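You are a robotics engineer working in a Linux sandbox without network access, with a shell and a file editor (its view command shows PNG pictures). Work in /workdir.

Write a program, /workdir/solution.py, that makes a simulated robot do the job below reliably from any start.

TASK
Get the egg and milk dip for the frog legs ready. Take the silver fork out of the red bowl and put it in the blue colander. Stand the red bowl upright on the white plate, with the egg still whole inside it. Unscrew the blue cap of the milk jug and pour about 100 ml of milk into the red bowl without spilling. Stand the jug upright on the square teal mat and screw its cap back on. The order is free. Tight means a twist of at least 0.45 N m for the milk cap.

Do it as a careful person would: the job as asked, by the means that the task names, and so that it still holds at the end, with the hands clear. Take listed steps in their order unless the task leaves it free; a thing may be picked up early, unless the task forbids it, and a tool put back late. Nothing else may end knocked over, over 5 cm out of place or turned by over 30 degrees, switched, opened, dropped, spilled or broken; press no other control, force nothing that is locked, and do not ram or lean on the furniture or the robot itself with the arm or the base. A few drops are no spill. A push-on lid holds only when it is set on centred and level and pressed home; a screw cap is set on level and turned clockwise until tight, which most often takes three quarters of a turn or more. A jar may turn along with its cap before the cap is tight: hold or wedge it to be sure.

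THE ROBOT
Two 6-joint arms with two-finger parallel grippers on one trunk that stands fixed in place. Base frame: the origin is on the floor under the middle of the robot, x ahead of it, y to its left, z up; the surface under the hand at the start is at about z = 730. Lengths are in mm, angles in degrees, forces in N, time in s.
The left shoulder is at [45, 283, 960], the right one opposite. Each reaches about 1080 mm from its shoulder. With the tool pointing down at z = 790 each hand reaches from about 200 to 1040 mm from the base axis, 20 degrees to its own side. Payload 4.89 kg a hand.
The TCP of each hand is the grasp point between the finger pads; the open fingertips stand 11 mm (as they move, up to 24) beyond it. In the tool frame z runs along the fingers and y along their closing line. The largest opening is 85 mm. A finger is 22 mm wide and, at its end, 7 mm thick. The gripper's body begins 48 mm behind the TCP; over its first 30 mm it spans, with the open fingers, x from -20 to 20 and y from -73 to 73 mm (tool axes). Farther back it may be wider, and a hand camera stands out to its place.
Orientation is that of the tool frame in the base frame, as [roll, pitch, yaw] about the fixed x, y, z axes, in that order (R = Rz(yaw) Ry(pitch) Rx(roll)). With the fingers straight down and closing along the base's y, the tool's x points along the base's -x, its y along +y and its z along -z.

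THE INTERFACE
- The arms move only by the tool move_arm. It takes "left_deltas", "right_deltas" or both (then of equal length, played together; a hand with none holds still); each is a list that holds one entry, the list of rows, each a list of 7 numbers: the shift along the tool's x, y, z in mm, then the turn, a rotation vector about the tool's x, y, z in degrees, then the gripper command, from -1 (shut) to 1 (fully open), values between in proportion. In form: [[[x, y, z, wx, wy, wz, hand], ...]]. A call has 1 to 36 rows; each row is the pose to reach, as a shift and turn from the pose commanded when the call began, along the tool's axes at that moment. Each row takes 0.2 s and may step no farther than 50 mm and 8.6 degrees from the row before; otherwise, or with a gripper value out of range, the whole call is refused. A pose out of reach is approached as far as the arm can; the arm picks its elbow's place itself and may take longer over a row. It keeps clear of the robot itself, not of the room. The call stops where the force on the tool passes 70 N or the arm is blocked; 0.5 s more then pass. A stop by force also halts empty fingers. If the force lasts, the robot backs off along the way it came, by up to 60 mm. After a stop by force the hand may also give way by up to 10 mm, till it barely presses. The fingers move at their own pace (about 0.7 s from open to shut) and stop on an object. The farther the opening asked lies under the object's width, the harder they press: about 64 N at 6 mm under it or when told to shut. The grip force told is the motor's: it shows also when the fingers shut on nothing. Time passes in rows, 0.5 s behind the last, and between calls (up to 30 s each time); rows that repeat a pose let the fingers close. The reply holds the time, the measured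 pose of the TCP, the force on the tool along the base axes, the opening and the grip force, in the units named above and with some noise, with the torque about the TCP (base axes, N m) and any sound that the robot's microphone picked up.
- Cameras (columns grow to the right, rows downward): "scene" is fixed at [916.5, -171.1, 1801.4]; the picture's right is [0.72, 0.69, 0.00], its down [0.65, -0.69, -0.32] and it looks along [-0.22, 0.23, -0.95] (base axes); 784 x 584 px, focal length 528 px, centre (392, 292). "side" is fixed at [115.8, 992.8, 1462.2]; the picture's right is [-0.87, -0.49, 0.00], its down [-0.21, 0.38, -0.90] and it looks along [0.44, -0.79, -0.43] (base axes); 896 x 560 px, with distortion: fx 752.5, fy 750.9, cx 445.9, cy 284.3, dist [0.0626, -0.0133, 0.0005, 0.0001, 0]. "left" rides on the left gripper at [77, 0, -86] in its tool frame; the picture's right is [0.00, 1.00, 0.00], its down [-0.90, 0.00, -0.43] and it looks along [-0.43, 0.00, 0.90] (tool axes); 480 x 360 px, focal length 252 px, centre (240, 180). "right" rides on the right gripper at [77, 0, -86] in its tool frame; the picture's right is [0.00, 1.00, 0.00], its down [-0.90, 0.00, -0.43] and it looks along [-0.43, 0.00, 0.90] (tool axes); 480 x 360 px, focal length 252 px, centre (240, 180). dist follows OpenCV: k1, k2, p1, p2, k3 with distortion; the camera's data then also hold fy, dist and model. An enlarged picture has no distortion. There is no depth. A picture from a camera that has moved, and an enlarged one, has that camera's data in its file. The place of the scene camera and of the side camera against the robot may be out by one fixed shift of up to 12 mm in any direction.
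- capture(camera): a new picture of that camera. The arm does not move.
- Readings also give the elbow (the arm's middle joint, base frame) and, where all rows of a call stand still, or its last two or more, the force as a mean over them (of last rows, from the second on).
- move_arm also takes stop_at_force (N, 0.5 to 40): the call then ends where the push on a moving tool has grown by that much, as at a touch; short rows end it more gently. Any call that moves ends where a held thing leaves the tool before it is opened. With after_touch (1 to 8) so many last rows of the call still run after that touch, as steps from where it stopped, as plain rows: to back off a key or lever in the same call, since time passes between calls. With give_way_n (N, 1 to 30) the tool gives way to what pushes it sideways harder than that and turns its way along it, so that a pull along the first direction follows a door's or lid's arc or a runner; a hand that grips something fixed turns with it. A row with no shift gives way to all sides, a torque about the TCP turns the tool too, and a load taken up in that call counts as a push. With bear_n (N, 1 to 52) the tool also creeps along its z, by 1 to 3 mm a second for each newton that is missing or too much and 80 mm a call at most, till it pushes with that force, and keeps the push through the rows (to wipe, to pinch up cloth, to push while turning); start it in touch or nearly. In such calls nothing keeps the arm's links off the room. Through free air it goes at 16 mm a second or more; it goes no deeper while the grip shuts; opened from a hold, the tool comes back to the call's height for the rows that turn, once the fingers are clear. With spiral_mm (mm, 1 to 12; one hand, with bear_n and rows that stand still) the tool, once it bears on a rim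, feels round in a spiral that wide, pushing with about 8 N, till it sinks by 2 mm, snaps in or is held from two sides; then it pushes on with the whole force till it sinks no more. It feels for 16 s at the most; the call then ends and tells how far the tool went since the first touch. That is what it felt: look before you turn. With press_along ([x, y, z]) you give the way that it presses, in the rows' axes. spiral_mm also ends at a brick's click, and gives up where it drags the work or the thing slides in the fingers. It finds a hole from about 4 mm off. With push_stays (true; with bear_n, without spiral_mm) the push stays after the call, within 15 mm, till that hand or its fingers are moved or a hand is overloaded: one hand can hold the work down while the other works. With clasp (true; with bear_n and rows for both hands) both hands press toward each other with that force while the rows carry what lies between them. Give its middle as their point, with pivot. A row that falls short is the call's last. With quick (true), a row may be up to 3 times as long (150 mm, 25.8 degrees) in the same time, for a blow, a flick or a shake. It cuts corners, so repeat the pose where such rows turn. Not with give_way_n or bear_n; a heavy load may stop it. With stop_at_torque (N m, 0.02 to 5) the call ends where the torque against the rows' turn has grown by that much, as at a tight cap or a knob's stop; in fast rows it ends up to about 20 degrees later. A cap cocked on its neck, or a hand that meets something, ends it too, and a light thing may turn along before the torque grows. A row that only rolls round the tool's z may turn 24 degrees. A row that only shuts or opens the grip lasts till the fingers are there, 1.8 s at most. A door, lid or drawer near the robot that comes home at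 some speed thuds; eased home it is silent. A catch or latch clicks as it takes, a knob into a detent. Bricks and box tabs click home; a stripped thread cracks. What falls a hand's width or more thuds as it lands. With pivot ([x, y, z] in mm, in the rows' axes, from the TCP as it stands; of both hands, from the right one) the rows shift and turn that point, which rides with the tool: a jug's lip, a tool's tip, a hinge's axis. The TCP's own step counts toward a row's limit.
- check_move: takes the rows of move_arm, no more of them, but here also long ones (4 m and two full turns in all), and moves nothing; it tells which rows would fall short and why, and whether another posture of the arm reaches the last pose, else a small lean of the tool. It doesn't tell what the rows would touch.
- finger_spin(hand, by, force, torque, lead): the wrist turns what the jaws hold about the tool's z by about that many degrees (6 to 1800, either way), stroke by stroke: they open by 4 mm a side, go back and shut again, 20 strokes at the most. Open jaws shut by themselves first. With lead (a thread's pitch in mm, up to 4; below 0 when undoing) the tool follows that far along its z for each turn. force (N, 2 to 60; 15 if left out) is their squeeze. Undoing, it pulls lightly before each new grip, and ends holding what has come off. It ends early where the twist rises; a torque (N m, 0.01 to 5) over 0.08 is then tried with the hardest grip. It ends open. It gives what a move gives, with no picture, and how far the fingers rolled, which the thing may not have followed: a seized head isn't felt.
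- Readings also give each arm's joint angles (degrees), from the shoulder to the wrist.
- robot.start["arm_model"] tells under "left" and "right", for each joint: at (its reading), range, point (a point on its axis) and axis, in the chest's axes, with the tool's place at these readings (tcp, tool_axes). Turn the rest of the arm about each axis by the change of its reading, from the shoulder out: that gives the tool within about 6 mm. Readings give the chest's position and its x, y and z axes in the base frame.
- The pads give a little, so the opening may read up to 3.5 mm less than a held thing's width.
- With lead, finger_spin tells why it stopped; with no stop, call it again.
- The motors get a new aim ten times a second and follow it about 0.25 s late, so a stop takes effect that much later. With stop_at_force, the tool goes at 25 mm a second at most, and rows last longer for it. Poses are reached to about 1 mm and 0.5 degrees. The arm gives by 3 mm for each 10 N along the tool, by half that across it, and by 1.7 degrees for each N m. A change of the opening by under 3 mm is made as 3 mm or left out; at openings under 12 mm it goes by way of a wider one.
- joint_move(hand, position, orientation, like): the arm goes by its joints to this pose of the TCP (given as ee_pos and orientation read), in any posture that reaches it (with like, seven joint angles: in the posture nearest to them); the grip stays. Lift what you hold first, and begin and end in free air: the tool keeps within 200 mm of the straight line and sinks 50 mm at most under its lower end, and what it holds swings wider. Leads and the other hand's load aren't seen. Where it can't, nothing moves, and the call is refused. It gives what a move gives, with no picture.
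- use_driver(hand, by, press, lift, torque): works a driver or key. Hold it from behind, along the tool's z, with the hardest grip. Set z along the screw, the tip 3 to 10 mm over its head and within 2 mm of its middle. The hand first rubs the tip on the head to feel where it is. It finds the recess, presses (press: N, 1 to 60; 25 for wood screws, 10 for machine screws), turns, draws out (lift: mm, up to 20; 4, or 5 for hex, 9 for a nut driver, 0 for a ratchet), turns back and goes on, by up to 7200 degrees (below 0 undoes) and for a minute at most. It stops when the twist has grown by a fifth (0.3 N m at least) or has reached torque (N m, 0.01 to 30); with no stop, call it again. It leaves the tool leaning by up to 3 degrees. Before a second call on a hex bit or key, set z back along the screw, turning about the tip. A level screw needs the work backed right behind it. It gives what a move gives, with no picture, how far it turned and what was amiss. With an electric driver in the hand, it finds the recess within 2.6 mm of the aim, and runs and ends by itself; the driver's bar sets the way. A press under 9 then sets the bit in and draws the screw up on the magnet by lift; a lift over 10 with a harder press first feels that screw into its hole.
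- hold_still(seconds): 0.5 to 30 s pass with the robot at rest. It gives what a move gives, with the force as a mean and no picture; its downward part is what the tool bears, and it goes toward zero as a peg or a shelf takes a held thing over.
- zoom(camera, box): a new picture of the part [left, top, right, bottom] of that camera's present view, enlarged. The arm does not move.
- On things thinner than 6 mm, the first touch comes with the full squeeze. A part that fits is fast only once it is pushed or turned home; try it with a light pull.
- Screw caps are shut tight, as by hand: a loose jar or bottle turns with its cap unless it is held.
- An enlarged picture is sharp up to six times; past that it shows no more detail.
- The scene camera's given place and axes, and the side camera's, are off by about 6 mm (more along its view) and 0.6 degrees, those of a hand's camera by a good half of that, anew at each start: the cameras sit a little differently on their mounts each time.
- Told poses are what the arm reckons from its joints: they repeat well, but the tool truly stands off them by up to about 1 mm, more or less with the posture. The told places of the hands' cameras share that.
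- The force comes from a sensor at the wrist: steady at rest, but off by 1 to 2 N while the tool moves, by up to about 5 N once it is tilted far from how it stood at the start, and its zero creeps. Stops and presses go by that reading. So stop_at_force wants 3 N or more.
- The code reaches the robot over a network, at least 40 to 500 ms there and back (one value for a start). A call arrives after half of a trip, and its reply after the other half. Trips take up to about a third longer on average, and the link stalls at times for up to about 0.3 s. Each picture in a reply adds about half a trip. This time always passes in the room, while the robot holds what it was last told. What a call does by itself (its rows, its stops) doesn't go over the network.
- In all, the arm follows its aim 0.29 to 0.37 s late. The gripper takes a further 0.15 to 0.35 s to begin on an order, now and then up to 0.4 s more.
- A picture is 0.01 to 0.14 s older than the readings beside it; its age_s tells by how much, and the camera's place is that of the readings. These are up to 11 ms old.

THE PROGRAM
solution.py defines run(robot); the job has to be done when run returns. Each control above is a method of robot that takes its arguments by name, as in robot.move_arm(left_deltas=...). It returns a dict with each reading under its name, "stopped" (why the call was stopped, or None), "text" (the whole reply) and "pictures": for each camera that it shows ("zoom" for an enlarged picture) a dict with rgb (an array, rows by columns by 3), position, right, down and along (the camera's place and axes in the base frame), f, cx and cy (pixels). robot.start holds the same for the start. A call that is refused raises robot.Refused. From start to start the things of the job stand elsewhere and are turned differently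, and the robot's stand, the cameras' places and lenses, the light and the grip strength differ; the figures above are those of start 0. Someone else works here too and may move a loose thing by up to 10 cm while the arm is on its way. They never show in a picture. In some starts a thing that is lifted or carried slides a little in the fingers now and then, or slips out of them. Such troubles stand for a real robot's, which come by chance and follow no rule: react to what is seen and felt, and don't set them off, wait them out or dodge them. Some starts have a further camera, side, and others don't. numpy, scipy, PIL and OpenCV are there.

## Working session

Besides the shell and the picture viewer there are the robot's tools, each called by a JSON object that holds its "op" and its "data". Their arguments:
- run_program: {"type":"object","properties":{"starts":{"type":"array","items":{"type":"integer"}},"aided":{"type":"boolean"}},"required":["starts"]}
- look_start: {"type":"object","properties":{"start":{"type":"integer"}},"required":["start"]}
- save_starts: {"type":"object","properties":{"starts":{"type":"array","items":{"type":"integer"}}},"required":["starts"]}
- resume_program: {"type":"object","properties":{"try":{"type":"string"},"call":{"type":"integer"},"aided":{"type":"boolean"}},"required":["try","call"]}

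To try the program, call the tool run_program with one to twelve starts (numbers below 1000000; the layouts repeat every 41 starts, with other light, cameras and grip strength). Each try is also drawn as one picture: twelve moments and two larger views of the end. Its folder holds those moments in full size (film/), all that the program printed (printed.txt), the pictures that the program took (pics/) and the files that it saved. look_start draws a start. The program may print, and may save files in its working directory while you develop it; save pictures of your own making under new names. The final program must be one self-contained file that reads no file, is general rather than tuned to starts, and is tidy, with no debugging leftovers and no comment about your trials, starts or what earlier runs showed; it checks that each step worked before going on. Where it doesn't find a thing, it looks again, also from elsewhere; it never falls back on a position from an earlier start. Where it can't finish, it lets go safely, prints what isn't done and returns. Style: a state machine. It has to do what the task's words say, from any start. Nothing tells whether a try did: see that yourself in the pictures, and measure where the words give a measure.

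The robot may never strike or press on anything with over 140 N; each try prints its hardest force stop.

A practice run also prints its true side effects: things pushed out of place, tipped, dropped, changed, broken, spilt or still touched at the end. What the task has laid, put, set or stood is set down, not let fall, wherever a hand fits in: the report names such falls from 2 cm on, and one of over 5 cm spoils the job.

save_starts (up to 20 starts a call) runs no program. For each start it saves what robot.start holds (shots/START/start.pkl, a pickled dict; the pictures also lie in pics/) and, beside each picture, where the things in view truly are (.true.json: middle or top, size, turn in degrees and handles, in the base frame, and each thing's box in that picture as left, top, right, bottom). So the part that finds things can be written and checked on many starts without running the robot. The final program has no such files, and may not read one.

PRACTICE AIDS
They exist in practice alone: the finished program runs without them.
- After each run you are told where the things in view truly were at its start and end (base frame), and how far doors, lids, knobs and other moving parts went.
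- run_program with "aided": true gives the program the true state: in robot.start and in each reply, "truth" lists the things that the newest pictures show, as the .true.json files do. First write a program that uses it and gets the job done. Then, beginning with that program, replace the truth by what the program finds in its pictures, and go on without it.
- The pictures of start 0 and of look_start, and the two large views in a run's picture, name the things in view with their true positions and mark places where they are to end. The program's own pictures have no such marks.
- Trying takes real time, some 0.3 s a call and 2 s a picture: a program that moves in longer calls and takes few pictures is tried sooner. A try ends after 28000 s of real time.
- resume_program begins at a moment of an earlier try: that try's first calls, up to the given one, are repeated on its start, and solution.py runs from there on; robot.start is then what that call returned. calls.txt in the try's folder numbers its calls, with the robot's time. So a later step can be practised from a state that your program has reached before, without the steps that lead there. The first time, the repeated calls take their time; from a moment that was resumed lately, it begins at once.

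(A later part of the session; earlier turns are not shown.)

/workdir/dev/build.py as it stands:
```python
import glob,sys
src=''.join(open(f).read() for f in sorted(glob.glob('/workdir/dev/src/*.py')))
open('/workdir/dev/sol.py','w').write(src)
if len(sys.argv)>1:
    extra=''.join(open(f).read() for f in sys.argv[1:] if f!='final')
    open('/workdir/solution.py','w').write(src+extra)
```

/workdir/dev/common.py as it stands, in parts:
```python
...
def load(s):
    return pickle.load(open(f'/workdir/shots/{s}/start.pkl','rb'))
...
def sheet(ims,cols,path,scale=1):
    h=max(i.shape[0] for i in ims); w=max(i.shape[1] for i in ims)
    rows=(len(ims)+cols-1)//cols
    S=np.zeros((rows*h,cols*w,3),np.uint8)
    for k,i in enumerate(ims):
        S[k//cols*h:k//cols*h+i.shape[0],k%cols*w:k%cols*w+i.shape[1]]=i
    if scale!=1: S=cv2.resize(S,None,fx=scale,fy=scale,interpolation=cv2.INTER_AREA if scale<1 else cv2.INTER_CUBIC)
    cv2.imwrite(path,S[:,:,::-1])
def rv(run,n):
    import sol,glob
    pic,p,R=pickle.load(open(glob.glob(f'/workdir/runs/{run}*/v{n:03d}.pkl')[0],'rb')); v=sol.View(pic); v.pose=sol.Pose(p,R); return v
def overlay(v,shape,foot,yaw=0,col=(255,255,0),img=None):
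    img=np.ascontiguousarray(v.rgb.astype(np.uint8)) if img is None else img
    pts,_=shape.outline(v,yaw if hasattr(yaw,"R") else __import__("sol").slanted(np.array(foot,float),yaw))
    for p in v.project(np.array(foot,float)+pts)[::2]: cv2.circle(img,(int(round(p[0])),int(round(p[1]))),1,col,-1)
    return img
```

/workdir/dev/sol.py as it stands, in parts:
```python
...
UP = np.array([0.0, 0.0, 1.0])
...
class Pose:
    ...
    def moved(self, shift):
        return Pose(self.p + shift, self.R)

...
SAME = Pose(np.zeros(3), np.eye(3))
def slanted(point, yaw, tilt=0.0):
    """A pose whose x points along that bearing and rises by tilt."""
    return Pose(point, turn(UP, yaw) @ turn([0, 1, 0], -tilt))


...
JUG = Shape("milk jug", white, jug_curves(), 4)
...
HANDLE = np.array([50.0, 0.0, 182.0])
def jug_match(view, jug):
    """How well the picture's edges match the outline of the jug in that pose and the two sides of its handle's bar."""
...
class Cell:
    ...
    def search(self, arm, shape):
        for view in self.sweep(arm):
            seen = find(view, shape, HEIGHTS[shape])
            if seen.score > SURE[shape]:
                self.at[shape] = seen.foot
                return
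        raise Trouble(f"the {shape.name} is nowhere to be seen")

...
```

```bash
cd /workdir/dev; cat dbg.py; cat common.py; cat lg; cat rs.py; ls ../runs | tail -20; ls ../runs/021_start10 | head -30; ls ../runs/021_start10 | grep jug
```

```text
# ---- practice-only logging
_call = Link.call
_log = open("log.txt", "w")
_n = [0]
def _logged(self, control, **a):
    import inspect
    names = [f.function for f in inspect.stack()[1:7]]
    try:
        r = _call(self, control, **a)
    except Trouble as t:
        _log.write(f"REFUSED {control} {t}\n"); _log.flush(); raise
    _n[0] += 1
    h = "left" if ("left_deltas" in a or a.get("hand") == "left") else "right" if ("right_deltas" in a or a.get("hand") == "right") else None
    s = f"{_n[0]} t{self.readings.get('time')} {control} {a.get('camera','')} {'<'.join(names)}"
    if h:
        s += f" {h} p{np.round(r[h+'_ee_pos']).astype(int).tolist()} w{r[h+'_grip_width']} g{r[h+'_gripper_force']} F{r[h+'_ft_force']} M{r[h+'_moment']}"
    if r.get("stopped"): s += f" STOP {r['stopped']}"
    for k in r:
        if "sound" in k or "rolled" in k or "heard" in k: s += f" {k}={r[k]}"
    for ln in r.get("text", "").split("\n"):
        if ln and not ln.startswith(("time", "left", "right", "chest", "stopped")) and control not in ("zoom", "capture"): s += " || " + ln
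    _log.write(s + "\n"); _log.flush()
    return r
Link.call = _logged
_view = Camera.view
def _viewed(self, picture):
    v = _view(self, picture)
    import pickle
    pickle.dump((dict(picture), v.pose.p, v.pose.R), open(f"v{_n[0]:03d}.pkl", "wb"))
    return v
Camera.view = _viewed
_level = milk_level
_jobs = []
_init = Job.__init__
def _init2(self, robot):
    _init(self, robot); _jobs.append(self)
Job.__init__ = _init2
def milk_level(view, bowl):
    l = _level(view, bowl)
    j = _jobs[0]
    _log_extra.append(f"{j.link.readings['time']:.1f} tilt {math.degrees(math.acos(j.right.place.R[2, 2])):.1f} level {l:.1f}")
    open("milk.txt", "w").write("\n".join(_log_extra) + "\n")
    return l
_log_extra = []

_glance = Cell.glance
_seen = open("seen.txt", "w")
def _glance2(self, camera, shape, within=25.0):
    before = self.at[shape]
    r = _glance(self, camera, shape, within)
    _seen.write(f"{_n[0]} {camera.name} {shape.name} {before.round(1).tolist()} -> {None if r is None else r.round(1).tolist()} {'' if r is None or apart(r, before) < 12 else 'MOVED %.0f' % apart(r, before)}\n"); _seen.flush()
    return r
Cell.glance = _glance2
_jif = jug_in_fingers
def jug_in_fingers(view, jug):
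    import pickle
    pickle.dump((jug.p, jug.R), open(f"jug{_n[0]:03d}.pkl", "wb"))
    r = _jif(view, jug)
    _seen.write(f"{_n[0]} jug in fingers {np.round(r.gap(jug), 1)}\n"); _seen.flush()
    return r
import pickle, json, numpy as np, cv2, os
def load(s):
    return pickle.load(open(f'/workdir/shots/{s}/start.pkl','rb'))
def truth(s):
    T={}
    for c in ['scene','left','right','side']:
        p=f'/workdir/shots/{s}/pics/000_{c}.true.json'
        if os.path.exists(p):
            for t in json.load(open(p))['things']:
                T.setdefault(t['name'],t)
    return T
def sheet(ims,cols,path,scale=1):
    h=max(i.shape[0] for i in ims); w=max(i.shape[1] for i in ims)
    rows=(len(ims)+cols-1)//cols
    S=np.zeros((rows*h,cols*w,3),np.uint8)
    for k,i in enumerate(ims):
        S[k//cols*h:k//cols*h+i.shape[0],k%cols*w:k%cols*w+i.shape[1]]=i
    if scale!=1: S=cv2.resize(S,None,fx=scale,fy=scale,interpolation=cv2.INTER_AREA if scale<1 else cv2.INTER_CUBIC)
    cv2.imwrite(path,S[:,:,::-1])
def rv(run,n):
    import sol,glob
    pic,p,R=pickle.load(open(glob.glob(f'/workdir/runs/{run}*/v{n:03d}.pkl')[0],'rb')); v=sol.View(pic); v.pose=sol.Pose(p,R); return v
def overlay(v,shape,foot,yaw=0,col=(255,255,0),img=None):
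    img=np.ascontiguousarray(v.rgb.astype(np.uint8)) if img is None else img
    pts,_=shape.outline(v,yaw if hasattr(yaw,"R") else __import__("sol").slanted(np.array(foot,float),yaw))
    for p in v.project(np.array(foot,float)+pts)[::2]: cv2.circle(img,(int(round(p[0])),int(round(p[1]))),1,col,-1)
    return img
#!/bin/bash
# lg run from to
sed -n "$2,$3p" /workdir/runs/$1*/log.txt | sed 's/<follow<go//; s/move_arm  play//; s/<run<run[^ ]*//; s/<run / /; s/ right p/ R/; s/ left p/ L/; s/stopped in row/row/; s/: the force on the tool changed.*/ touch/; s/zoom<zoom//' | cut -c1-${4:-170}
import sys
from common import *
# usage: rs.py run cols scale n...
ims=[]
for n in sys.argv[4:]:
    run=sys.argv[1]
    if ':' in n: run,n=n.split(':')
    i=np.ascontiguousarray(rv(run,int(n)).rgb.astype(np.uint8))
    if i.shape[1]!=480: i=cv2.resize(i,(480,360),interpolation=cv2.INTER_AREA)
    cv2.putText(i,n,(4,22),0,0.7,(255,255,0),2); ims.append(i)
sheet(ims,int(sys.argv[2]),'/workdir/v/out.png',float(sys.argv[3]))
019_start0
019_start9
020_start1
020_start2
020_start3
020_start4
020_start5
020_start6
021_start10
021_start11
021_start12
021_start123
021_start13
021_start14
021_start15
021_start16
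021_start2
021_start7
021_start8
021_start82
calls.txt
film
film.png
jug144.pkl
jug208.pkl
log.txt
milk.txt
pics
printed.txt
seen.txt
solution.py
v001.pkl
v002.pkl
v003.pkl
v006.pkl
v009.pkl
v013.pkl
v017.pkl
v021.pkl
v025.pkl
v028.pkl
v031.pkl
v035.pkl
v038.pkl
v041.pkl
v044.pkl
v046.pkl
v047.pkl
v049.pkl
v050.pkl
jug144.pkl
jug208.pkl
```

```bash
cd /workdir/dev; cat ../runs/021_start10/seen.txt | tail -32; ./lg 021_start10 120 260 200
```

```text
74 right blue colander [812.5, 142.8, 730.0] -> [818.9, 141.0, 730.0] 
77 right red bowl [439.1, 31.3, 736.2] -> [438.8, 31.8, 735.2] 
82 right red bowl [438.8, 31.8, 735.2] -> [438.7, 32.8, 734.5] 
87 scene blue colander [818.9, 141.0, 730.0] -> [817.4, 143.0, 730.0] 
91 scene blue colander [818.9, 141.0, 730.0] -> [817.6, 143.3, 730.0] 
98 right blue colander [818.9, 141.0, 730.0] -> [816.2, 139.6, 730.0] 
102 left jug's cap [849.7, 330.7, 730.0] -> [856.7, 332.0, 730.0] 
105 left jug's cap [856.7, 332.0, 730.0] -> [856.7, 332.4, 730.0] 
110 scene teal mat [607.6, 227.9, 730.0] -> [606.2, 228.2, 730.0] 
113 scene teal mat [607.6, 227.9, 730.0] -> [605.9, 228.0, 730.0] 
120 left teal mat [607.6, 227.9, 730.0] -> [607.3, 227.3, 730.0] 
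122 left jug's cap [608.6, 227.3, 734.0] -> [609.1, 226.2, 733.8] 
125 left jug's cap [609.1, 226.2, 733.8] -> [609.0, 226.3, 733.8] 
129 left jug's cap [609.0, 226.3, 733.8] -> [608.6, 226.6, 733.8] 
131 left jug's cap [608.6, 226.6, 733.8] -> [609.1, 227.1, 733.6] 
139 left jug's mouth [609.1, 227.1, 733.6] -> [607.4, 227.8, 733.4] 
141 scene red bowl [438.7, 32.8, 734.5] -> None 
144 jug in fingers [0. 0.]
147 left red bowl [438.7, 32.8, 734.5] -> [439.9, 31.1, 734.9] 
148 left red bowl [439.9, 31.1, 734.9] -> [439.4, 31.6, 736.0] 
205 scene teal mat [607.3, 227.3, 730.0] -> [605.8, 228.6, 730.0] 
208 jug in fingers [0. 0.]
209 scene teal mat [607.3, 227.3, 730.0] -> [605.4, 228.1, 730.0] 
215 left teal mat [607.3, 227.3, 730.0] -> [606.6, 227.9, 730.0] 
217 left jug's mouth [609.3, 227.0, 734.0] -> [619.6, 238.3, 733.2] MOVED 15
220 left jug's mouth [619.6, 238.3, 733.2] -> [619.5, 238.3, 733.5] 
225 left jug's mouth [619.5, 238.3, 733.5] -> [619.6, 238.0, 733.5] 
237 left jug's cap [619.6, 238.0, 733.5] -> [627.6, 233.4, 733.9] 
241 scene red bowl [439.4, 31.6, 736.0] -> [438.6, 30.2, 730.0] 
242 scene white plate [438.9, 29.5, 730.0] -> [439.6, 29.6, 730.0] 
243 scene jug's cap [627.6, 233.4, 733.9] -> [627.6, 231.0, 730.0] 
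244 scene teal mat [606.6, 227.9, 730.0] -> [606.2, 228.3, 730.0] 
120 t275.4 zoom left <glance<_glance2<check_jug_on_mat<stand_jug
121 t278.7 <follow<travel<locate<find_jug<hold_jug L[652, 223, 1107] w85.2 g0.1 F[0.2, 1.0, 0.3] M[-0.16, 0.04, 0.0]
122 t278.7 zoom left <glance<_glance2<locate<find_jug
123 t278.7 zoom left <find_jug<hold_jug
124 t285.5 <hold_jug R[527, 158, 965] w85.2 g0.1 F[0.0, 1.3, -0.9] M[-0.09, -0.08, -0.15]
125 t285.5 zoom left <glance<_glance2<still_there<hold_jug
126 t287.9 <reach<hold_jug R[536, 164, 954] w47.3 g0.1 F[0.1, 1.9, -0.5] M[-0.17, -0.04, -0.2]
127 t291.4 <feel<reach<hold_jug R[568, 192, 918] w47.3 g0.2 F[-0.4, 1.5, -0.9] M[-0.11, -0.11, -0.19]
128 t293.5 <grip<take<hold_jug R[568, 192, 919] w15.6 g58.5 F[0.2, 0.9, -0.7] M[-0.14, -0.09, -0.24]
129 t293.5 zoom left <glance<_glance2<locate<unscrew
130 t296.1 <follow<travel<unscrew L[609, 227, 1076] w85.2 g0.1 F[0.2, 0.6, 0.5] M[-0.08, 0.02, 0.01]
131 t296.1 zoom left <glance<_glance2<still_there<unscrew
132 t298.7 <reach<unscrew L[609, 226, 1046] w62.4 g0.1 F[0.8, 0.4, 0.2] M[-0.07, 0.14, 0.02]
133 t302.3 <feel<reach<unscrew L[610, 227, 992] w62.4 g0.0 F[0.8, 0.4, 0.1] M[-0.08, 0.12, 0.03]
134 t336.1 finger_spin  spin<unscrew L[607, 227, 1001] w42.8 g57.3 F[0.9, 0.2, -0.1] M[-0.05, 0.14, 0.01] STOP it has come off its thread and is still held fingers rolled=-331.0 || fingers rolled: -33
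135 t337.6 <grip<take<unscrew L[607, 227, 1001] w42.8 g57.6 F[0.8, 0.6, 0.1] M[-0.1, 0.12, 0.01]
136 t340.7 <unscrew L[607, 227, 1061] w42.8 g57.6 F[-0.1, 0.5, 0.4] M[-0.08, -0.02, 0.01]
137 t342.7 <follow<travel<locate<unscrew L[607, 227, 1090] w42.8 g57.2 F[0.0, 0.7, 0.3] M[-0.1, 0.02, -0.01]
138 t348.6 <follow<travel<locate<unscrew L[670, 220, 1090] w42.3 g54.3 F[0.3, -0.1, 0.4] M[0.0, 0.04, 0.02]
139 t348.6 zoom left <glance<_glance2<locate<unscrew
140 t352.8 <follow<travel<pour L[360, 521, 1169] w42.3 g53.1 F[0.3, 0.8, 0.5] M[-0.12, 0.02, 0.02]
141 t352.8 zoom scene zoom<glance<_glance2<was_moved<pour<run
142 t356.6 <carry_jug<pour R[567, 192, 1037] w15.6 g58.7 F[-0.7, 1.9, -4.3] M[-0.21, -0.04, -0.27]
143 t361.8 <follow<carry_jug<pour R[351, -34, 1043] w15.6 g59.2 F[0.0, 0.0, -4.0] M[0.17, -0.21, 0.0]
144 t361.8 capture right look<regard_jug<carry_jug<pour
145 t366.7 <follow<travel<pour L[345, 158, 1090] w42.3 g52.8 F[-0.6, 0.4, 1.5] M[0.07, 0.03, 0.06]
146 t368.8 <follow<travel<pour L[345, 156, 1044] w42.3 g53.8 F[-0.2, 0.9, 1.8] M[0.04, 0.09, 0.02]
147 t368.8 zoom left <glance<_glance2<pour<run
148 t368.8 zoom left <glance<_glance2<still_there<pour
149 t368.8 zoom left <gauge<dose<pour<run
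150 t374.7 <follow<tip<dose<pour R[366, -23, 934] w15.6 g58.9 F[-0.2, -1.4, -3.2] M[0.33, -0.31, -0.06]
151 t375.8 <dose<pour R[369, -22, 934] w15.6 g59.0 F[0.1, -1.5, -3.4] M[0.32, -0.26, -0.1]
152 t375.8 zoom left <gauge<dose<pour<run
153 t377.4 <dose<pour R[369, -22, 935] w15.6 g58.8 F[-0.2, -1.8, -3.6] M[0.34, -0.28, -0.1]
154 t377.4 zoom left <gauge<dose<pour<run
155 t379.0 <dose<pour R[369, -21, 935] w15.6 g58.5 F[-0.5, -1.5, -3.5] M[0.32, -0.32, -0.07]
156 t379.0 zoom left <gauge<dose<pour<run
157 t380.6 <dose<pour R[370, -20, 936] w15.6 g58.8 F[0.0, -1.4, -3.4] M[0.31, -0.28, -0.08]
158 t380.6 zoom left <gauge<dose<pour<run
159 t382.2 <dose<pour R[371, -20, 936] w15.6 g58.2 F[-0.4, -2.1, -3.8] M[0.39, -0.32, -0.13]
160 t382.2 zoom left <gauge<dose<pour<run
161 t383.8 <dose<pour R[371, -20, 936] w15.6 g58.7 F[0.1, -1.3, -3.2] M[0.3, -0.25, -0.1]
162 t383.8 zoom left <gauge<dose<pour<run
163 t385.4 <dose<pour R[373, -19, 935] w15.6 g58.4 F[-0.2, -2.1, -3.4] M[0.37, -0.31, -0.13]
164 t385.4 zoom left <gauge<dose<pour<run
165 t387.0 <dose<pour R[373, -18, 936] w15.6 g58.8 F[0.0, -1.8, -3.3] M[0.35, -0.29, -0.12]
166 t387.0 zoom left <gauge<dose<pour<run
167 t388.6 <dose<pour R[375, -18, 936] w15.6 g59.2 F[-0.5, -1.8, -3.6] M[0.32, -0.33, -0.1]
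168 t388.6 zoom left <gauge<dose<pour<run
169 t390.2 <dose<pour R[375, -16, 934] w15.6 g58.2 F[-0.5, -1.6, -3.7] M[0.3, -0.3, -0.09]
170 t390.2 zoom left <gauge<dose<pour<run
171 t391.8 <dose<pour R[375, -16, 935] w15.6 g59.1 F[-0.2, -1.8, -3.4] M[0.32, -0.28, -0.13]
172 t391.8 zoom left <gauge<dose<pour<run
173 t393.4 <dose<pour R[377, -16, 936] w15.6 g59.1 F[-0.5, -1.8, -3.7] M[0.3, -0.29, -0.11]
174 t393.4 zoom left <gauge<dose<pour<run
175 t395.0 <dose<pour R[377, -16, 935] w15.6 g59.0 F[-0.5, -2.1, -3.3] M[0.33, -0.31, -0.11]
176 t395.0 zoom left <gauge<dose<pour<run
177 t396.8 hold_still  wait<dose<pour
178 t396.8 zoom left <gauge<dose<pour<run
179 t398.4 <dose<pour R[377, -15, 935] w15.6 g58.7 F[-0.2, -2.0, -3.0] M[0.29, -0.24, -0.12]
180 t398.4 zoom left <gauge<dose<pour<run
181 t400.2 hold_still  wait<dose<pour
182 t400.2 zoom left <gauge<dose<pour<run
183 t402.0 hold_still  wait<dose<pour
184 t402.0 zoom left <gauge<dose<pour<run
185 t403.6 <dose<pour R[378, -14, 936] w15.6 g58.9 F[-0.3, -2.2, -3.0] M[0.32, -0.25, -0.15]
186 t403.6 zoom left <gauge<dose<pour<run
187 t405.4 hold_still  wait<dose<pour
188 t405.4 zoom left <gauge<dose<pour<run
189 t407.0 <dose<pour R[379, -15, 935] w15.6 g58.7 F[-0.2, -1.7, -3.1] M[0.25, -0.2, -0.13]
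190 t407.0 zoom left <gauge<dose<pour<run
191 t408.7 <dose<pour R[379, -15, 936] w15.6 g58.2 F[-0.5, -2.3, -2.8] M[0.3, -0.25, -0.13]
192 t408.7 zoom left <gauge<dose<pour<run
193 t410.4 <dose<pour R[380, -13, 936] w15.6 g58.8 F[0.3, -1.9, -3.1] M[0.26, -0.15, -0.15]
194 t410.4 zoom left <gauge<dose<pour<run
195 t412.1 hold_still  wait<dose<pour
196 t412.1 zoom left <gauge<dose<pour<run
197 t413.7 <dose<pour R[379, -13, 935] w15.6 g58.4 F[-0.5, -1.8, -2.5] M[0.28, -0.22, -0.1]
198 t413.7 zoom left <gauge<dose<pour<run
199 t416.5 <follow<tip<dose<pour R[370, -21, 936] w15.6 g58.0 F[0.2, -1.6, -2.6] M[0.28, -0.17, -0.12]
200 t421.3 hold_still  wait<dose<pour
201 t421.3 zoom left <gauge<dose<pour<run
202 t425.4 <follow<tip<pour R[351, -35, 975] w15.6 g58.8 F[-0.4, -0.2, -2.8] M[0.14, -0.16, -0.01]
203 t427.5 <follow<travel<pour L[345, 157, 1090] w42.3 g53.2 F[-0.6, 0.9, 1.0] M[-0.01, 0.0, 0.04]
204 t431.6 <follow<travel<pour L[358, 520, 1171] w42.3 g53.0 F[-0.3, 0.9, 0.2] M[-0.14, -0.04, 0.0]
205 t431.6 zoom scene zoom<glance<_glance2<was_moved<return_jug<run
206 t434.9 <carry_jug<return_jug R[350, -36, 1044] w15.6 g58.6 F[-0.3, -0.2, -3.0] M[0.11, -0.15, -0.01]
207 t440.0 <follow<carry_jug<return_jug R[567, 192, 1038] w15.6 g58.9 F[-0.2, 1.4, -3.3] M[-0.16, -0.02, -0.18]
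208 t440.0 capture right look<regard_jug<carry_jug<return_jug
209 t440.0 zoom scene zoom<glance<_glance2<was_moved<return_jug<run
210 t444.3 <lower<set_jug_down<return_jug R[568, 194, 947] w15.6 g58.4 F[-0.5, 1.7, -2.7] M[-0.23, 0.0, -0.22]
211 t448.4 <feel<lower<set_jug_down<return_jug R[568, 193, 918] w15.6 g58.8 F[0.0, 1.7, -2.4] M[-0.2, 0.01, -0.18] STOP row 16 (right hand) touch
212 t450.3 <grip<let_go<set_jug_down<return_jug R[568, 193, 918] w47.6 g0.0 F[0.2, 1.6, -1.1] M[-0.09, -0.07, -0.18]
213 t452.9 <set_jug_down<return_jug R[527, 159, 962] w47.6 g0.0 F[0.1, 2.0, -0.9] M[-0.13, -0.07, -0.24]
214 t456.0 <follow<travel<check_jug_on_mat<return_jug L[460, 242, 1099] w42.0 g52.1 F[-1.9, 2.9, -1.0] M[-0.38, -0.27, -0.2]
215 t456.0 zoom left <glance<_glance2<check_jug_on_mat<return_jug
216 t459.2 <follow<travel<locate<find_jug<hold_jug L[654, 222, 1099] w42.0 g52.3 F[0.0, 0.8, -0.3] M[-0.15, 0.01, -0.01]
217 t459.2 zoom left <glance<_glance2<locate<find_jug
218 t459.2 zoom left <find_jug<hold_jug
219 t462.4 <hold_jug R[540, 166, 964] w47.6 g0.1 F[0.1, 1.7, -0.8] M[-0.13, -0.06, -0.21]
220 t462.4 zoom left <glance<_glance2<still_there<hold_jug
221 t464.8 <reach<hold_jug R[548, 174, 954] w47.6 g0.1 F[-0.1, 1.5, -0.7] M[-0.09, -0.06, -0.17]
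222 t468.3 <feel<reach<hold_jug R[580, 202, 918] w47.6 g0.0 F[0.0, 1.7, -0.7] M[-0.11, -0.06, -0.21]
223 t470.8 <grip<take<hold_jug R[580, 202, 918] w15.6 g59.0 F[-0.5, 2.1, -0.8] M[-0.13, -0.09, -0.21]
224 t473.0 <follow<travel<locate<screw_on L[680, 233, 1090] w42.0 g51.9 F[0.3, 0.4, 1.2] M[-0.06, 0.04, 0.03]
225 t473.0 zoom left <glance<_glance2<locate<screw_on
226 t475.6 <follow<travel<screw_on L[620, 238, 1076] w42.0 g52.5 F[0.7, 0.5, 0.5] M[-0.09, 0.1, 0.01]
227 t475.6 zoom left <regard<screw_on
228 t478.8 <lower<screw_on L[620, 237, 1009] w42.0 g51.8 F[0.4, 0.8, 0.4] M[-0.13, 0.05, 0.0]
229 t482.7 <feel<lower<screw_on L[619, 237, 982] w42.0 g52.5 F[0.8, 1.1, 0.6] M[-0.19, -0.02, 0.0] STOP row 16 (left hand) touch
230 t514.8 finger_spin  spin<screw_on L[620, 230, 983] w62.4 g0.0 F[0.5, 0.6, -0.1] M[-0.11, 0.08, 0.0] STOP the twist at the wrist rose to the torque asked for fingers rolled=275.0 || fingers rolled:
231 t516.2 <grip<let_go<screw_on L[620, 230, 983] w65.3 g0.0 F[0.9, 0.6, -0.1] M[-0.11, 0.16, 0.0]
232 t518.7 <screw_on L[622, 230, 1052] w65.3 g0.0 F[0.3, 0.5, 0.4] M[-0.09, 0.05, 0.01]
233 t520.9 <grip<let_go<screw_on R[580, 202, 918] w47.6 g0.0 F[-0.2, 1.6, -0.8] M[-0.1, -0.1, -0.21]
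234 t523.4 <screw_on R[540, 166, 963] w47.6 g0.0 F[-0.1, 1.7, -0.7] M[-0.12, -0.06, -0.22]
235 t525.3 <follow<travel<locate<screw_on L[623, 230, 1090] w85.2 g0.0 F[0.1, -0.2, -0.3] M[0.01, 0.04, -0.01]
236 t528.2 <follow<travel<locate<screw_on L[662, 234, 1108] w85.2 g0.0 F[-0.3, 1.2, -0.2] M[-0.19, -0.04, 0.0]
237 t528.2 zoom left <glance<_glance2<locate<screw_on
238 t532.5 <follow<travel<review L[360, 520, 1170] w85.2 g0.1 F[0.8, 0.3, 0.0] M[-0.05, 0.11, 0.02]
239 t534.7 <follow<travel<review R[540, 165, 1091] w85.2 g0.1 F[0.3, 1.6, -0.3] M[-0.13, 0.0, -0.18]
240 t539.6 <follow<travel<review R[360, -520, 1169] w85.2 g0.0 F[-0.4, 0.7, -0.3] M[-0.07, -0.07, -0.03]
241 t539.6 zoom scene zoom<glance<_glance2<was_moved<review<run
242 t539.6 zoom scene zoom<glance<_glance2<was_moved<review<run
243 t539.6 zoom scene zoom<glance<_glance2<was_moved<review<run
244 t539.6 zoom scene zoom<glance<_glance2<was_moved<review<run
```

```bash
cd /workdir/dev; python3 build.py; cat > t30.py <<'E'
import sys,glob,pickle
from common import *
from sol import *
ims=[]
for run in sys.argv[1:]:
    for f in sorted(glob.glob(f'/workdir/runs/{run}/jug*.pkl')):
        n=int(f[-7:-4]); p,R=pickle.load(open(f,'rb')); jug=Pose(p,R)
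        v=rv(run,n)
        sw=np.arange(-12,12.1,1.5)
        S=np.array([[jug_match(v,jug @ slanted(HANDLE, 0.0, s) @ SAME.moved(-HANDLE - sl * UP)) for s in sw] for sl in (-4,0,4,8)])
        i,j=np.unravel_index(S.argmax(),S.shape)
        print(run,n,'best swing',sw[j],'slide',(-4,0,4,8)[i],'score %.2f vs %.2f'%(S.max(),S[1,8]), np.round(S[1],2).tolist())
        im=overlay(v,JUG,jug.p,jug)
        ims.append(im)
sheet(ims,2,'/workdir/v/out.png',1.3)
E
python3 t30.py 021_start10 021_start12
```

```text
021_start10 144 best swing -3.0 slide 0 score 0.62 vs 0.58 [0.56, 0.57, 0.53, 0.54, 0.59, 0.6, 0.62, 0.59, 0.58, 0.58, 0.58, 0.6, 0.6, 0.6, 0.61, 0.58, 0.57]
021_start10 208 best swing -6.0 slide 0 score 0.74 vs 0.64 [0.67, 0.72, 0.72, 0.74, 0.74, 0.72, 0.69, 0.63, 0.64, 0.66, 0.62, 0.62, 0.61, 0.58, 0.62, 0.6, 0.6]
021_start12 145 best swing 3.0 slide -4 score 0.58 vs 0.52 [0.48, 0.5, 0.48, 0.5, 0.54, 0.57, 0.58, 0.52, 0.52, 0.57, 0.55, 0.55, 0.54, 0.5, 0.51, 0.53, 0.49]
021_start12 213 best swing -10.5 slide 4 score 0.71 vs 0.55 [0.67, 0.71, 0.67, 0.67, 0.68, 0.65, 0.65, 0.59, 0.55, 0.57, 0.56, 0.55, 0.54, 0.54, 0.52, 0.55, 0.56]
```

View /workdir/v/out.png

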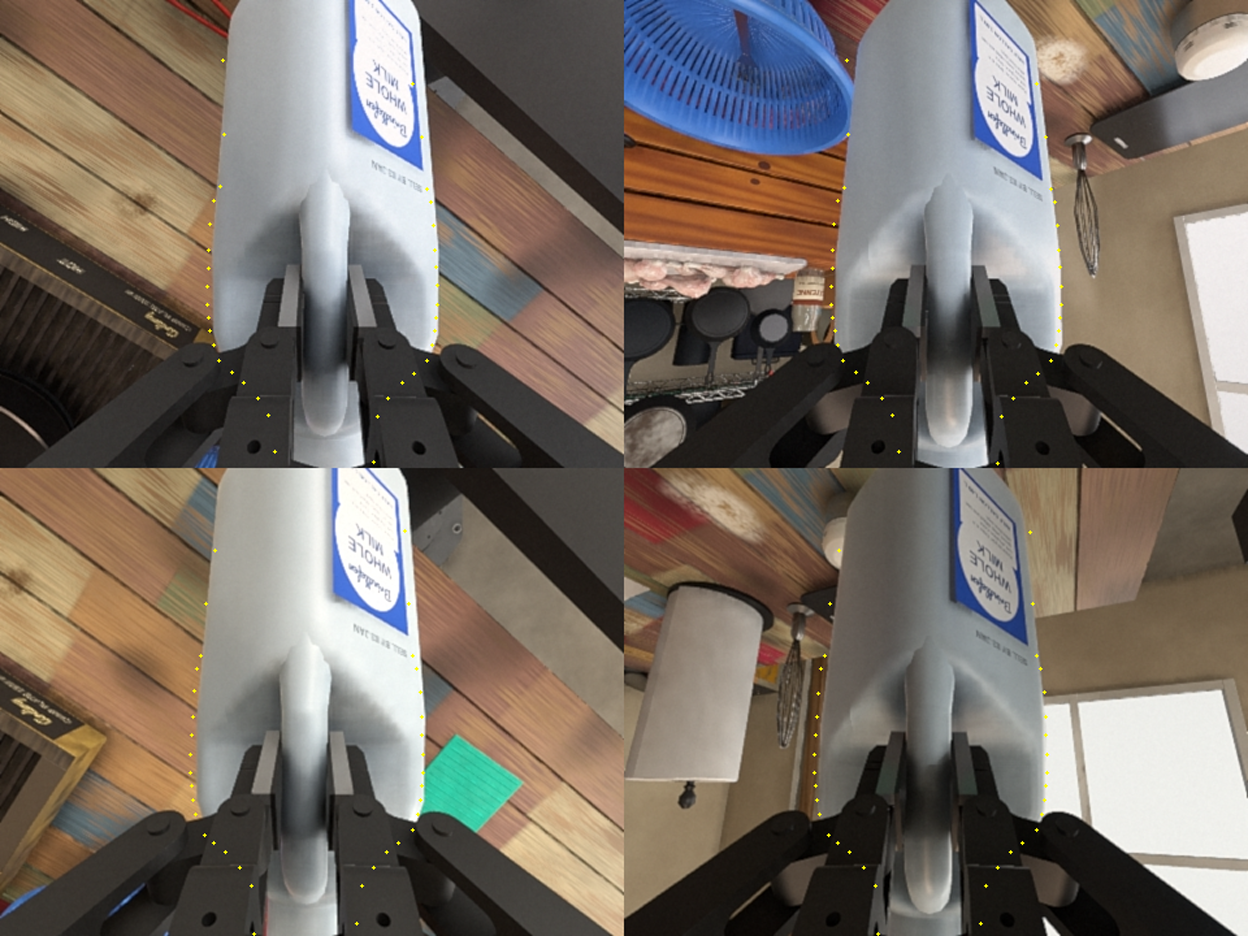

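```bash
cd /workdir/dev; cat > t31.py <<'E'
import sys,glob,pickle,re
from common import *
from sol import *
ims=[]
for run in sys.argv[1:]:
    L=open(f'/workdir/runs/{run}/log.txt').read().split('\n')
    fs=sorted(glob.glob(f'/workdir/runs/{run}/jug*.pkl'))
    n1=int(fs[0][-7:-4]); n2=int(fs[-1][-7:-4])
    a=[int(l.split()[0]) for l in L if 'zoom left' in l and 'glance2<pour' in l][0]
    b=[int(l.split()[0]) for l in L if 'zoom left' in l and 'check_jug_on_mat<return_jug' in l][0]
    S=open(f'/workdir/runs/{run}/seen.txt').read().split('\n')
    m=[l for l in S if "mouth" in l and int(l.split()[0])>b][0]
    foot=np.array(eval(re.search(r'-> (\[.*?\])',m).group(1)))
    for n,jug in ((a,Pose(*pickle.load(open(fs[0],'rb')))),(b,Pose(foot,pickle.load(open(fs[-1],'rb'))[1]))):
        v=rv(run,n)
        sw=np.arange(-12,12.1,1.5)
        S=np.array([[jug_match(v,jug @ slanted(HANDLE, 0.0, s) @ SAME.moved(-HANDLE - sl * UP)) for s in sw] for sl in (-4,0,4,8)])
        i,j=np.unravel_index(S.argmax(),S.shape)
        print(run,n,'best swing',sw[j],'slide',(-4,0,4,8)[i],'score %.2f vs %.2f'%(S.max(),S[1,8]), np.round(S[1],2).tolist())
        ims.append(overlay(v,JUG,jug.p,jug))
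sheet(ims,4,'/workdir/v/out.png',0.8)
E
python3 t31.py 021_start10 021_start12 021_start13 021_start8 021_start2 021_start7
```

```text
021_start10 147 best swing 0.0 slide -4 score 0.25 vs 0.24 [0.11, 0.12, 0.12, 0.13, 0.13, 0.17, 0.2, 0.2, 0.24, 0.21, 0.15, 0.12, 0.1, 0.08, 0.07, 0.06, 0.06]
021_start10 215 best swing 1.5 slide -4 score 1.01 vs 0.90 [0.6, 0.63, 0.64, 0.69, 0.73, 0.75, 0.78, 0.8, 0.9, 0.86, 0.83, 0.78, 0.77, 0.76, 0.75, 0.71, 0.66]
021_start12 148 best swing 0.0 slide 8 score 0.21 vs 0.21 [0.09, 0.09, 0.11, 0.1, 0.11, 0.11, 0.13, 0.16, 0.21, 0.2, 0.16, 0.15, 0.12, 0.12, 0.1, 0.05, 0.07]
021_start12 220 best swing 1.5 slide -4 score 0.89 vs 0.74 [0.52, 0.55, 0.57, 0.63, 0.66, 0.62, 0.58, 0.65, 0.74, 0.86, 0.84, 0.83, 0.74, 0.67, 0.66, 0.63, 0.56]
021_start13 163 best swing 0.0 slide 8 score 0.25 vs 0.21 [0.11, 0.13, 0.11, 0.12, 0.13, 0.12, 0.15, 0.21, 0.21, 0.16, 0.14, 0.12, 0.1, 0.09, 0.07, 0.07, 0.06]
021_start13 250 best swing 1.5 slide 8 score 0.74 vs 0.63 [0.45, 0.45, 0.47, 0.49, 0.49, 0.49, 0.49, 0.52, 0.63, 0.64, 0.7, 0.68, 0.71, 0.69, 0.67, 0.63, 0.57]
021_start8 147 best swing -1.5 slide 8 score 0.29 vs 0.19 [0.11, 0.09, 0.08, 0.09, 0.12, 0.15, 0.22, 0.23, 0.19, 0.16, 0.14, 0.13, 0.11, 0.11, 0.1, 0.08, 0.07]
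021_start8 223 best swing 0.0 slide 0 score 1.01 vs 1.01 [0.57, 0.58, 0.58, 0.62, 0.65, 0.71, 0.79, 0.89, 1.01, 0.92, 0.81, 0.74, 0.69, 0.66, 0.62, 0.58, 0.52]
021_start2 150 best swing -1.5 slide 4 score 0.26 vs 0.25 [0.16, 0.15, 0.16, 0.14, 0.16, 0.18, 0.23, 0.24, 0.25, 0.19, 0.13, 0.12, 0.1, 0.08, 0.07, 0.08, 0.07]
021_start2 210 best swing 1.5 slide -4 score 0.99 vs 0.84 [0.59, 0.59, 0.61, 0.62, 0.62, 0.67, 0.73, 0.74, 0.84, 0.86, 0.82, 0.75, 0.67, 0.66, 0.59, 0.58, 0.55]
021_start7 146 best swing -1.5 slide 8 score 0.28 vs 0.17 [0.11, 0.13, 0.12, 0.1, 0.11, 0.14, 0.18, 0.22, 0.17, 0.15, 0.14, 0.14, 0.13, 0.11, 0.09, 0.09, 0.08]
021_start7 217 best swing 0.0 slide -4 score 1.02 vs 0.93 [0.56, 0.53, 0.59, 0.64, 0.71, 0.74, 0.8, 0.81, 0.93, 0.79, 0.7, 0.6, 0.52, 0.47, 0.46, 0.44, 0.43]
```

View /workdir/v/out.png

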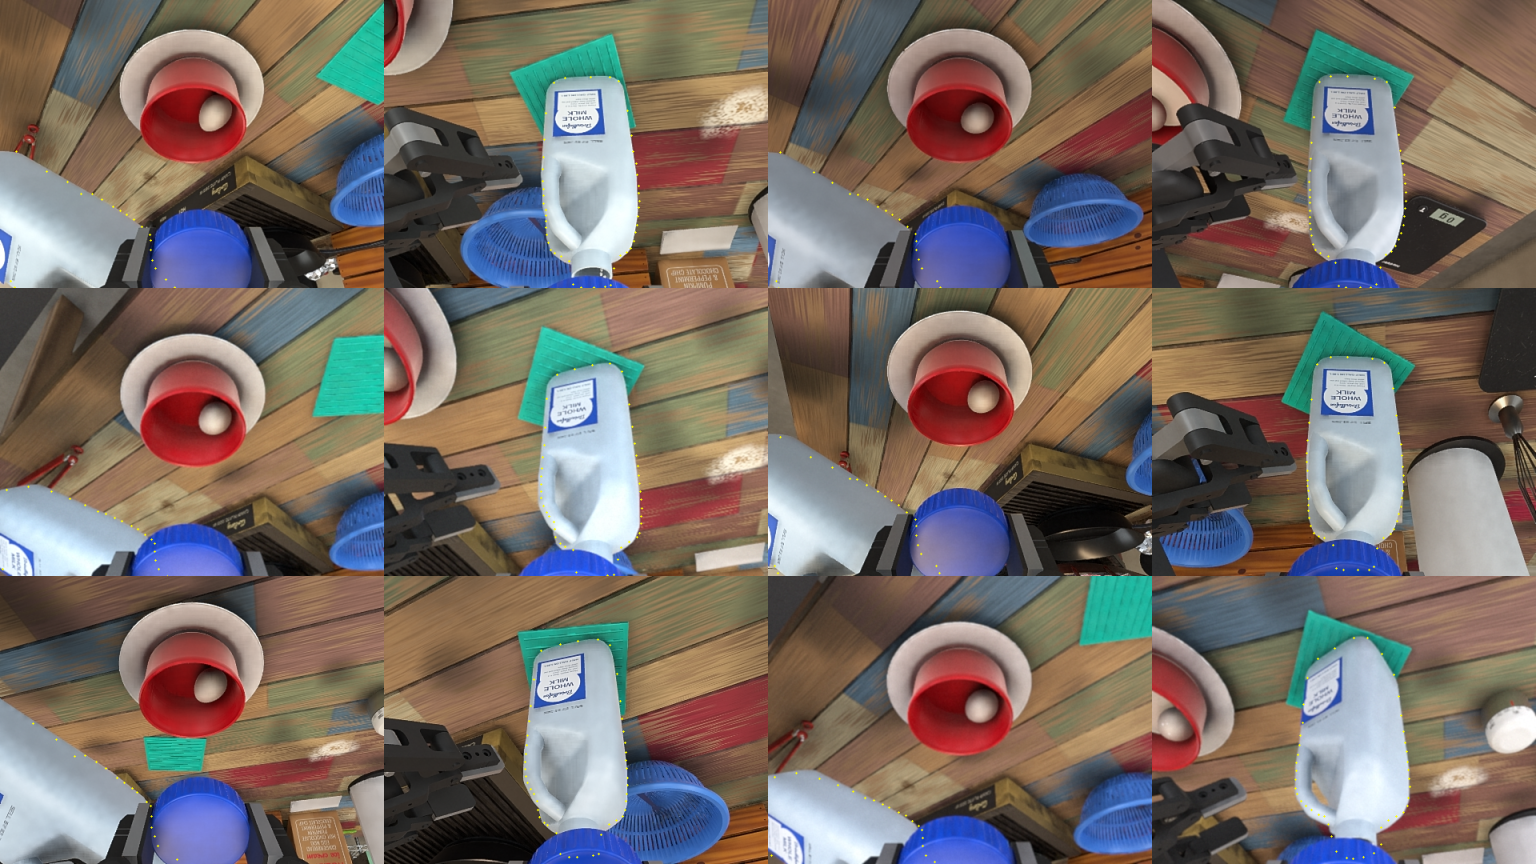

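```bash
cd /workdir/dev; cat ../runs/021_start7/printed.txt; tail -22 ../runs/021_start7/seen.txt;  ./lg 021_start7 224 262 210; python3 rs.py 021_start7 4 0.8 227 229 234 236 241 243 248 250 2>&1 | tail -1
```

```text
Poured about 97 ml.
SCREW_ON: the cap came to rest 12 mm off its seat
SCREW_ON: the cap came to rest 12 mm off its seat
SCREW_ON: the cap came to rest 12 mm off its seat
The dip is ready.
129 left jug's cap [411.5, 197.6, 733.4] -> [412.1, 197.1, 733.1] 
131 left jug's cap [412.1, 197.1, 733.1] -> [412.5, 197.4, 733.0] 
139 left jug's mouth [412.5, 197.4, 733.0] -> [408.1, 197.5, 730.0] 
141 scene red bowl [371.9, -40.5, 734.9] -> [371.3, -41.4, 755.8] 
144 jug in fingers [0. 0.]
146 left red bowl [371.9, -40.5, 734.9] -> [372.3, -41.6, 735.1] 
147 left red bowl [372.3, -41.6, 735.1] -> [371.3, -41.1, 736.1] 
207 scene teal mat [411.5, 197.6, 730.0] -> [410.7, 197.9, 730.0] 
210 jug in fingers [0. 0.]
211 scene teal mat [411.5, 197.6, 730.0] -> [410.1, 198.3, 730.0] 
217 left teal mat [411.5, 197.6, 730.0] -> [411.5, 197.3, 730.0] 
219 left jug's mouth [412.3, 198.9, 734.0] -> [415.1, 207.0, 732.7] 
222 left jug's mouth [415.1, 207.0, 732.7] -> [415.0, 207.1, 733.2] 
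227 left jug's mouth [415.0, 207.1, 733.2] -> [413.6, 207.4, 730.0] 
234 left jug's mouth [413.6, 207.4, 730.0] -> [413.6, 207.4, 730.0] 
241 left jug's mouth [413.6, 207.4, 730.0] -> [413.7, 207.5, 730.0] 
248 left jug's mouth [413.7, 207.5, 730.0] -> [413.8, 207.6, 730.0] 
260 left jug's cap [413.8, 207.6, 730.0] -> [416.6, 204.2, 733.3] 
264 scene red bowl [371.3, -41.1, 736.1] -> [372.4, -42.7, 732.3] 
265 scene white plate [371.9, -43.9, 730.0] -> [373.1, -43.7, 730.0] 
266 scene jug's cap [416.6, 204.2, 733.3] -> [414.1, 202.2, 730.0] 
267 scene teal mat [411.5, 197.3, 730.0] -> [410.3, 197.6, 730.0] 
224 t436.3 <feel<reach<hold_jug R[393, 158, 919] w47.6 g0.0 F[1.1, -2.0, 0.7] M[0.08, 0.12, 0.22]
225 t438.4 <grip<take<hold_jug R[393, 158, 919] w15.6 g54.7 F[0.9, -2.0, 0.6] M[0.1, 0.11, 0.18]
226 t440.5 <follow<travel<locate<screw_on L[474, 195, 1090] w42.4 g52.0 F[-0.4, -0.4, 0.2] M[0.05, -0.06, -0.01]
227 t440.5 zoom left <glance<_glance2<locate<screw_on
228 t442.8 <follow<travel<screw_on L[413, 208, 1072] w42.4 g52.1 F[0.4, -0.9, 0.2] M[0.15, 0.05, 0.0]
229 t442.8 zoom left <regard<screw_on
230 t445.5 <lower<screw_on L[414, 207, 1012] w42.4 g51.7 F[0.2, -0.1, 0.5] M[0.02, 0.03, 0.01]
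231 t448.4 <feel<lower<screw_on L[414, 207, 996] w42.4 g52.4 F[-0.2, 0.3, -0.4] M[-0.03, -0.07, -0.02] STOP row 11 (left hand) touch
232 t450.7 <follow<travel<locate<screw_on L[414, 207, 1090] w42.4 g52.6 F[0.4, -0.2, 0.0] M[0.04, 0.07, -0.02]
233 t452.7 <follow<travel<locate<screw_on L[473, 195, 1086] w42.4 g52.2 F[-0.3, 0.0, 0.4] M[-0.01, -0.04, -0.01]
234 t452.7 zoom left <glance<_glance2<locate<screw_on
235 t455.1 <follow<travel<screw_on L[414, 207, 1073] w42.4 g51.5 F[0.9, -0.6, 0.4] M[0.11, 0.12, -0.01]
236 t455.1 zoom left <regard<screw_on
237 t457.8 <lower<screw_on L[414, 207, 1013] w42.4 g52.0 F[0.2, -0.4, 1.0] M[0.07, 0.02, 0.0]
238 t460.7 <feel<lower<screw_on L[415, 207, 997] w42.4 g51.7 F[0.4, -0.9, 0.2] M[0.14, 0.05, -0.01] STOP row 11 (left hand) touch
239 t463.0 <follow<travel<locate<screw_on L[414, 207, 1090] w42.4 g51.8 F[0.4, -0.6, 0.0] M[0.09, 0.04, -0.04]
240 t465.1 <follow<travel<locate<screw_on L[473, 195, 1087] w42.4 g52.3 F[-0.2, -0.7, 0.3] M[0.08, -0.05, -0.01]
241 t465.1 zoom left <glance<_glance2<locate<screw_on
242 t467.4 <follow<travel<screw_on L[414, 207, 1073] w42.4 g52.0 F[0.4, -0.7, 0.1] M[0.12, 0.06, 0.0]
243 t467.4 zoom left <regard<screw_on
244 t470.1 <lower<screw_on L[414, 207, 1012] w42.4 g51.6 F[0.0, -0.1, 0.9] M[0.02, 0.02, 0.0]
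245 t472.9 <feel<lower<screw_on L[415, 206, 996] w42.4 g52.3 F[0.4, -0.6, 0.2] M[0.1, 0.04, -0.01] STOP row 11 (left hand) touch
246 t475.2 <follow<travel<locate<screw_on L[414, 207, 1090] w42.4 g52.0 F[0.0, 0.3, -1.0] M[-0.05, -0.01, -0.03]
247 t477.3 <follow<travel<locate<screw_on L[473, 195, 1087] w42.4 g51.7 F[0.4, -0.2, 0.1] M[0.02, 0.04, -0.01]
248 t477.3 zoom left <glance<_glance2<locate<screw_on
249 t479.6 <follow<travel<screw_on L[413, 207, 1072] w42.4 g51.8 F[0.5, -0.7, 0.6] M[0.13, 0.06, -0.01]
250 t479.6 zoom left <regard<screw_on
251 t482.3 <lower<screw_on L[414, 207, 1012] w42.4 g52.1 F[0.3, -0.6, 0.6] M[0.11, 0.03, 0.0]
252 t485.9 <feel<lower<screw_on L[415, 207, 988] w42.4 g52.1 F[0.9, -0.2, 1.8] M[-0.03, 0.04, 0.01] STOP row 15 (left hand) touch
253 t516.7 finger_spin  spin<screw_on L[413, 205, 987] w62.0 g0.0 F[0.2, 0.2, 0.2] M[-0.03, 0.01, -0.02] STOP the twist at the wrist rose to the torque asked for fingers rolled=250.0 || fingers rolled: 250.0 ||
254 t518.1 <grip<let_go<screw_on L[413, 205, 987] w64.8 g0.1 F[0.0, 0.0, 0.1] M[0.0, -0.01, -0.01]
255 t520.6 <screw_on L[413, 205, 1057] w64.8 g0.1 F[-0.3, 0.0, -0.1] M[0.01, -0.05, -0.04]
256 t522.6 <grip<let_go<screw_on R[393, 158, 918] w47.6 g0.0 F[1.5, -1.4, 1.0] M[0.02, 0.17, 0.24]
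257 t525.1 <screw_on R[371, 110, 964] w47.6 g0.1 F[1.6, -1.2, 0.0] M[0.09, 0.13, 0.24]
258 t527.0 <follow<travel<locate<screw_on L[413, 206, 1090] w84.8 g0.0 F[0.0, -0.2, -0.3] M[0.05, 0.0, -0.02]
259 t529.8 <follow<travel<locate<screw_on L[456, 198, 1104] w84.8 g0.0 F[0.3, 0.4, 0.3] M[-0.06, 0.05, -0.01]
260 t529.8 zoom left <glance<_glance2<locate<screw_on
261 t533.3 <follow<travel<review L[360, 520, 1170] w84.8 g0.0 F[0.1, -0.8, 0.0] M[0.12, 0.01, -0.01]
262 t535.6 <follow<travel<review R[370, 109, 1090] w85.2 g0.2 F[1.1, -2.1, 0.7] M[0.1, 0.13, 0.22]
```

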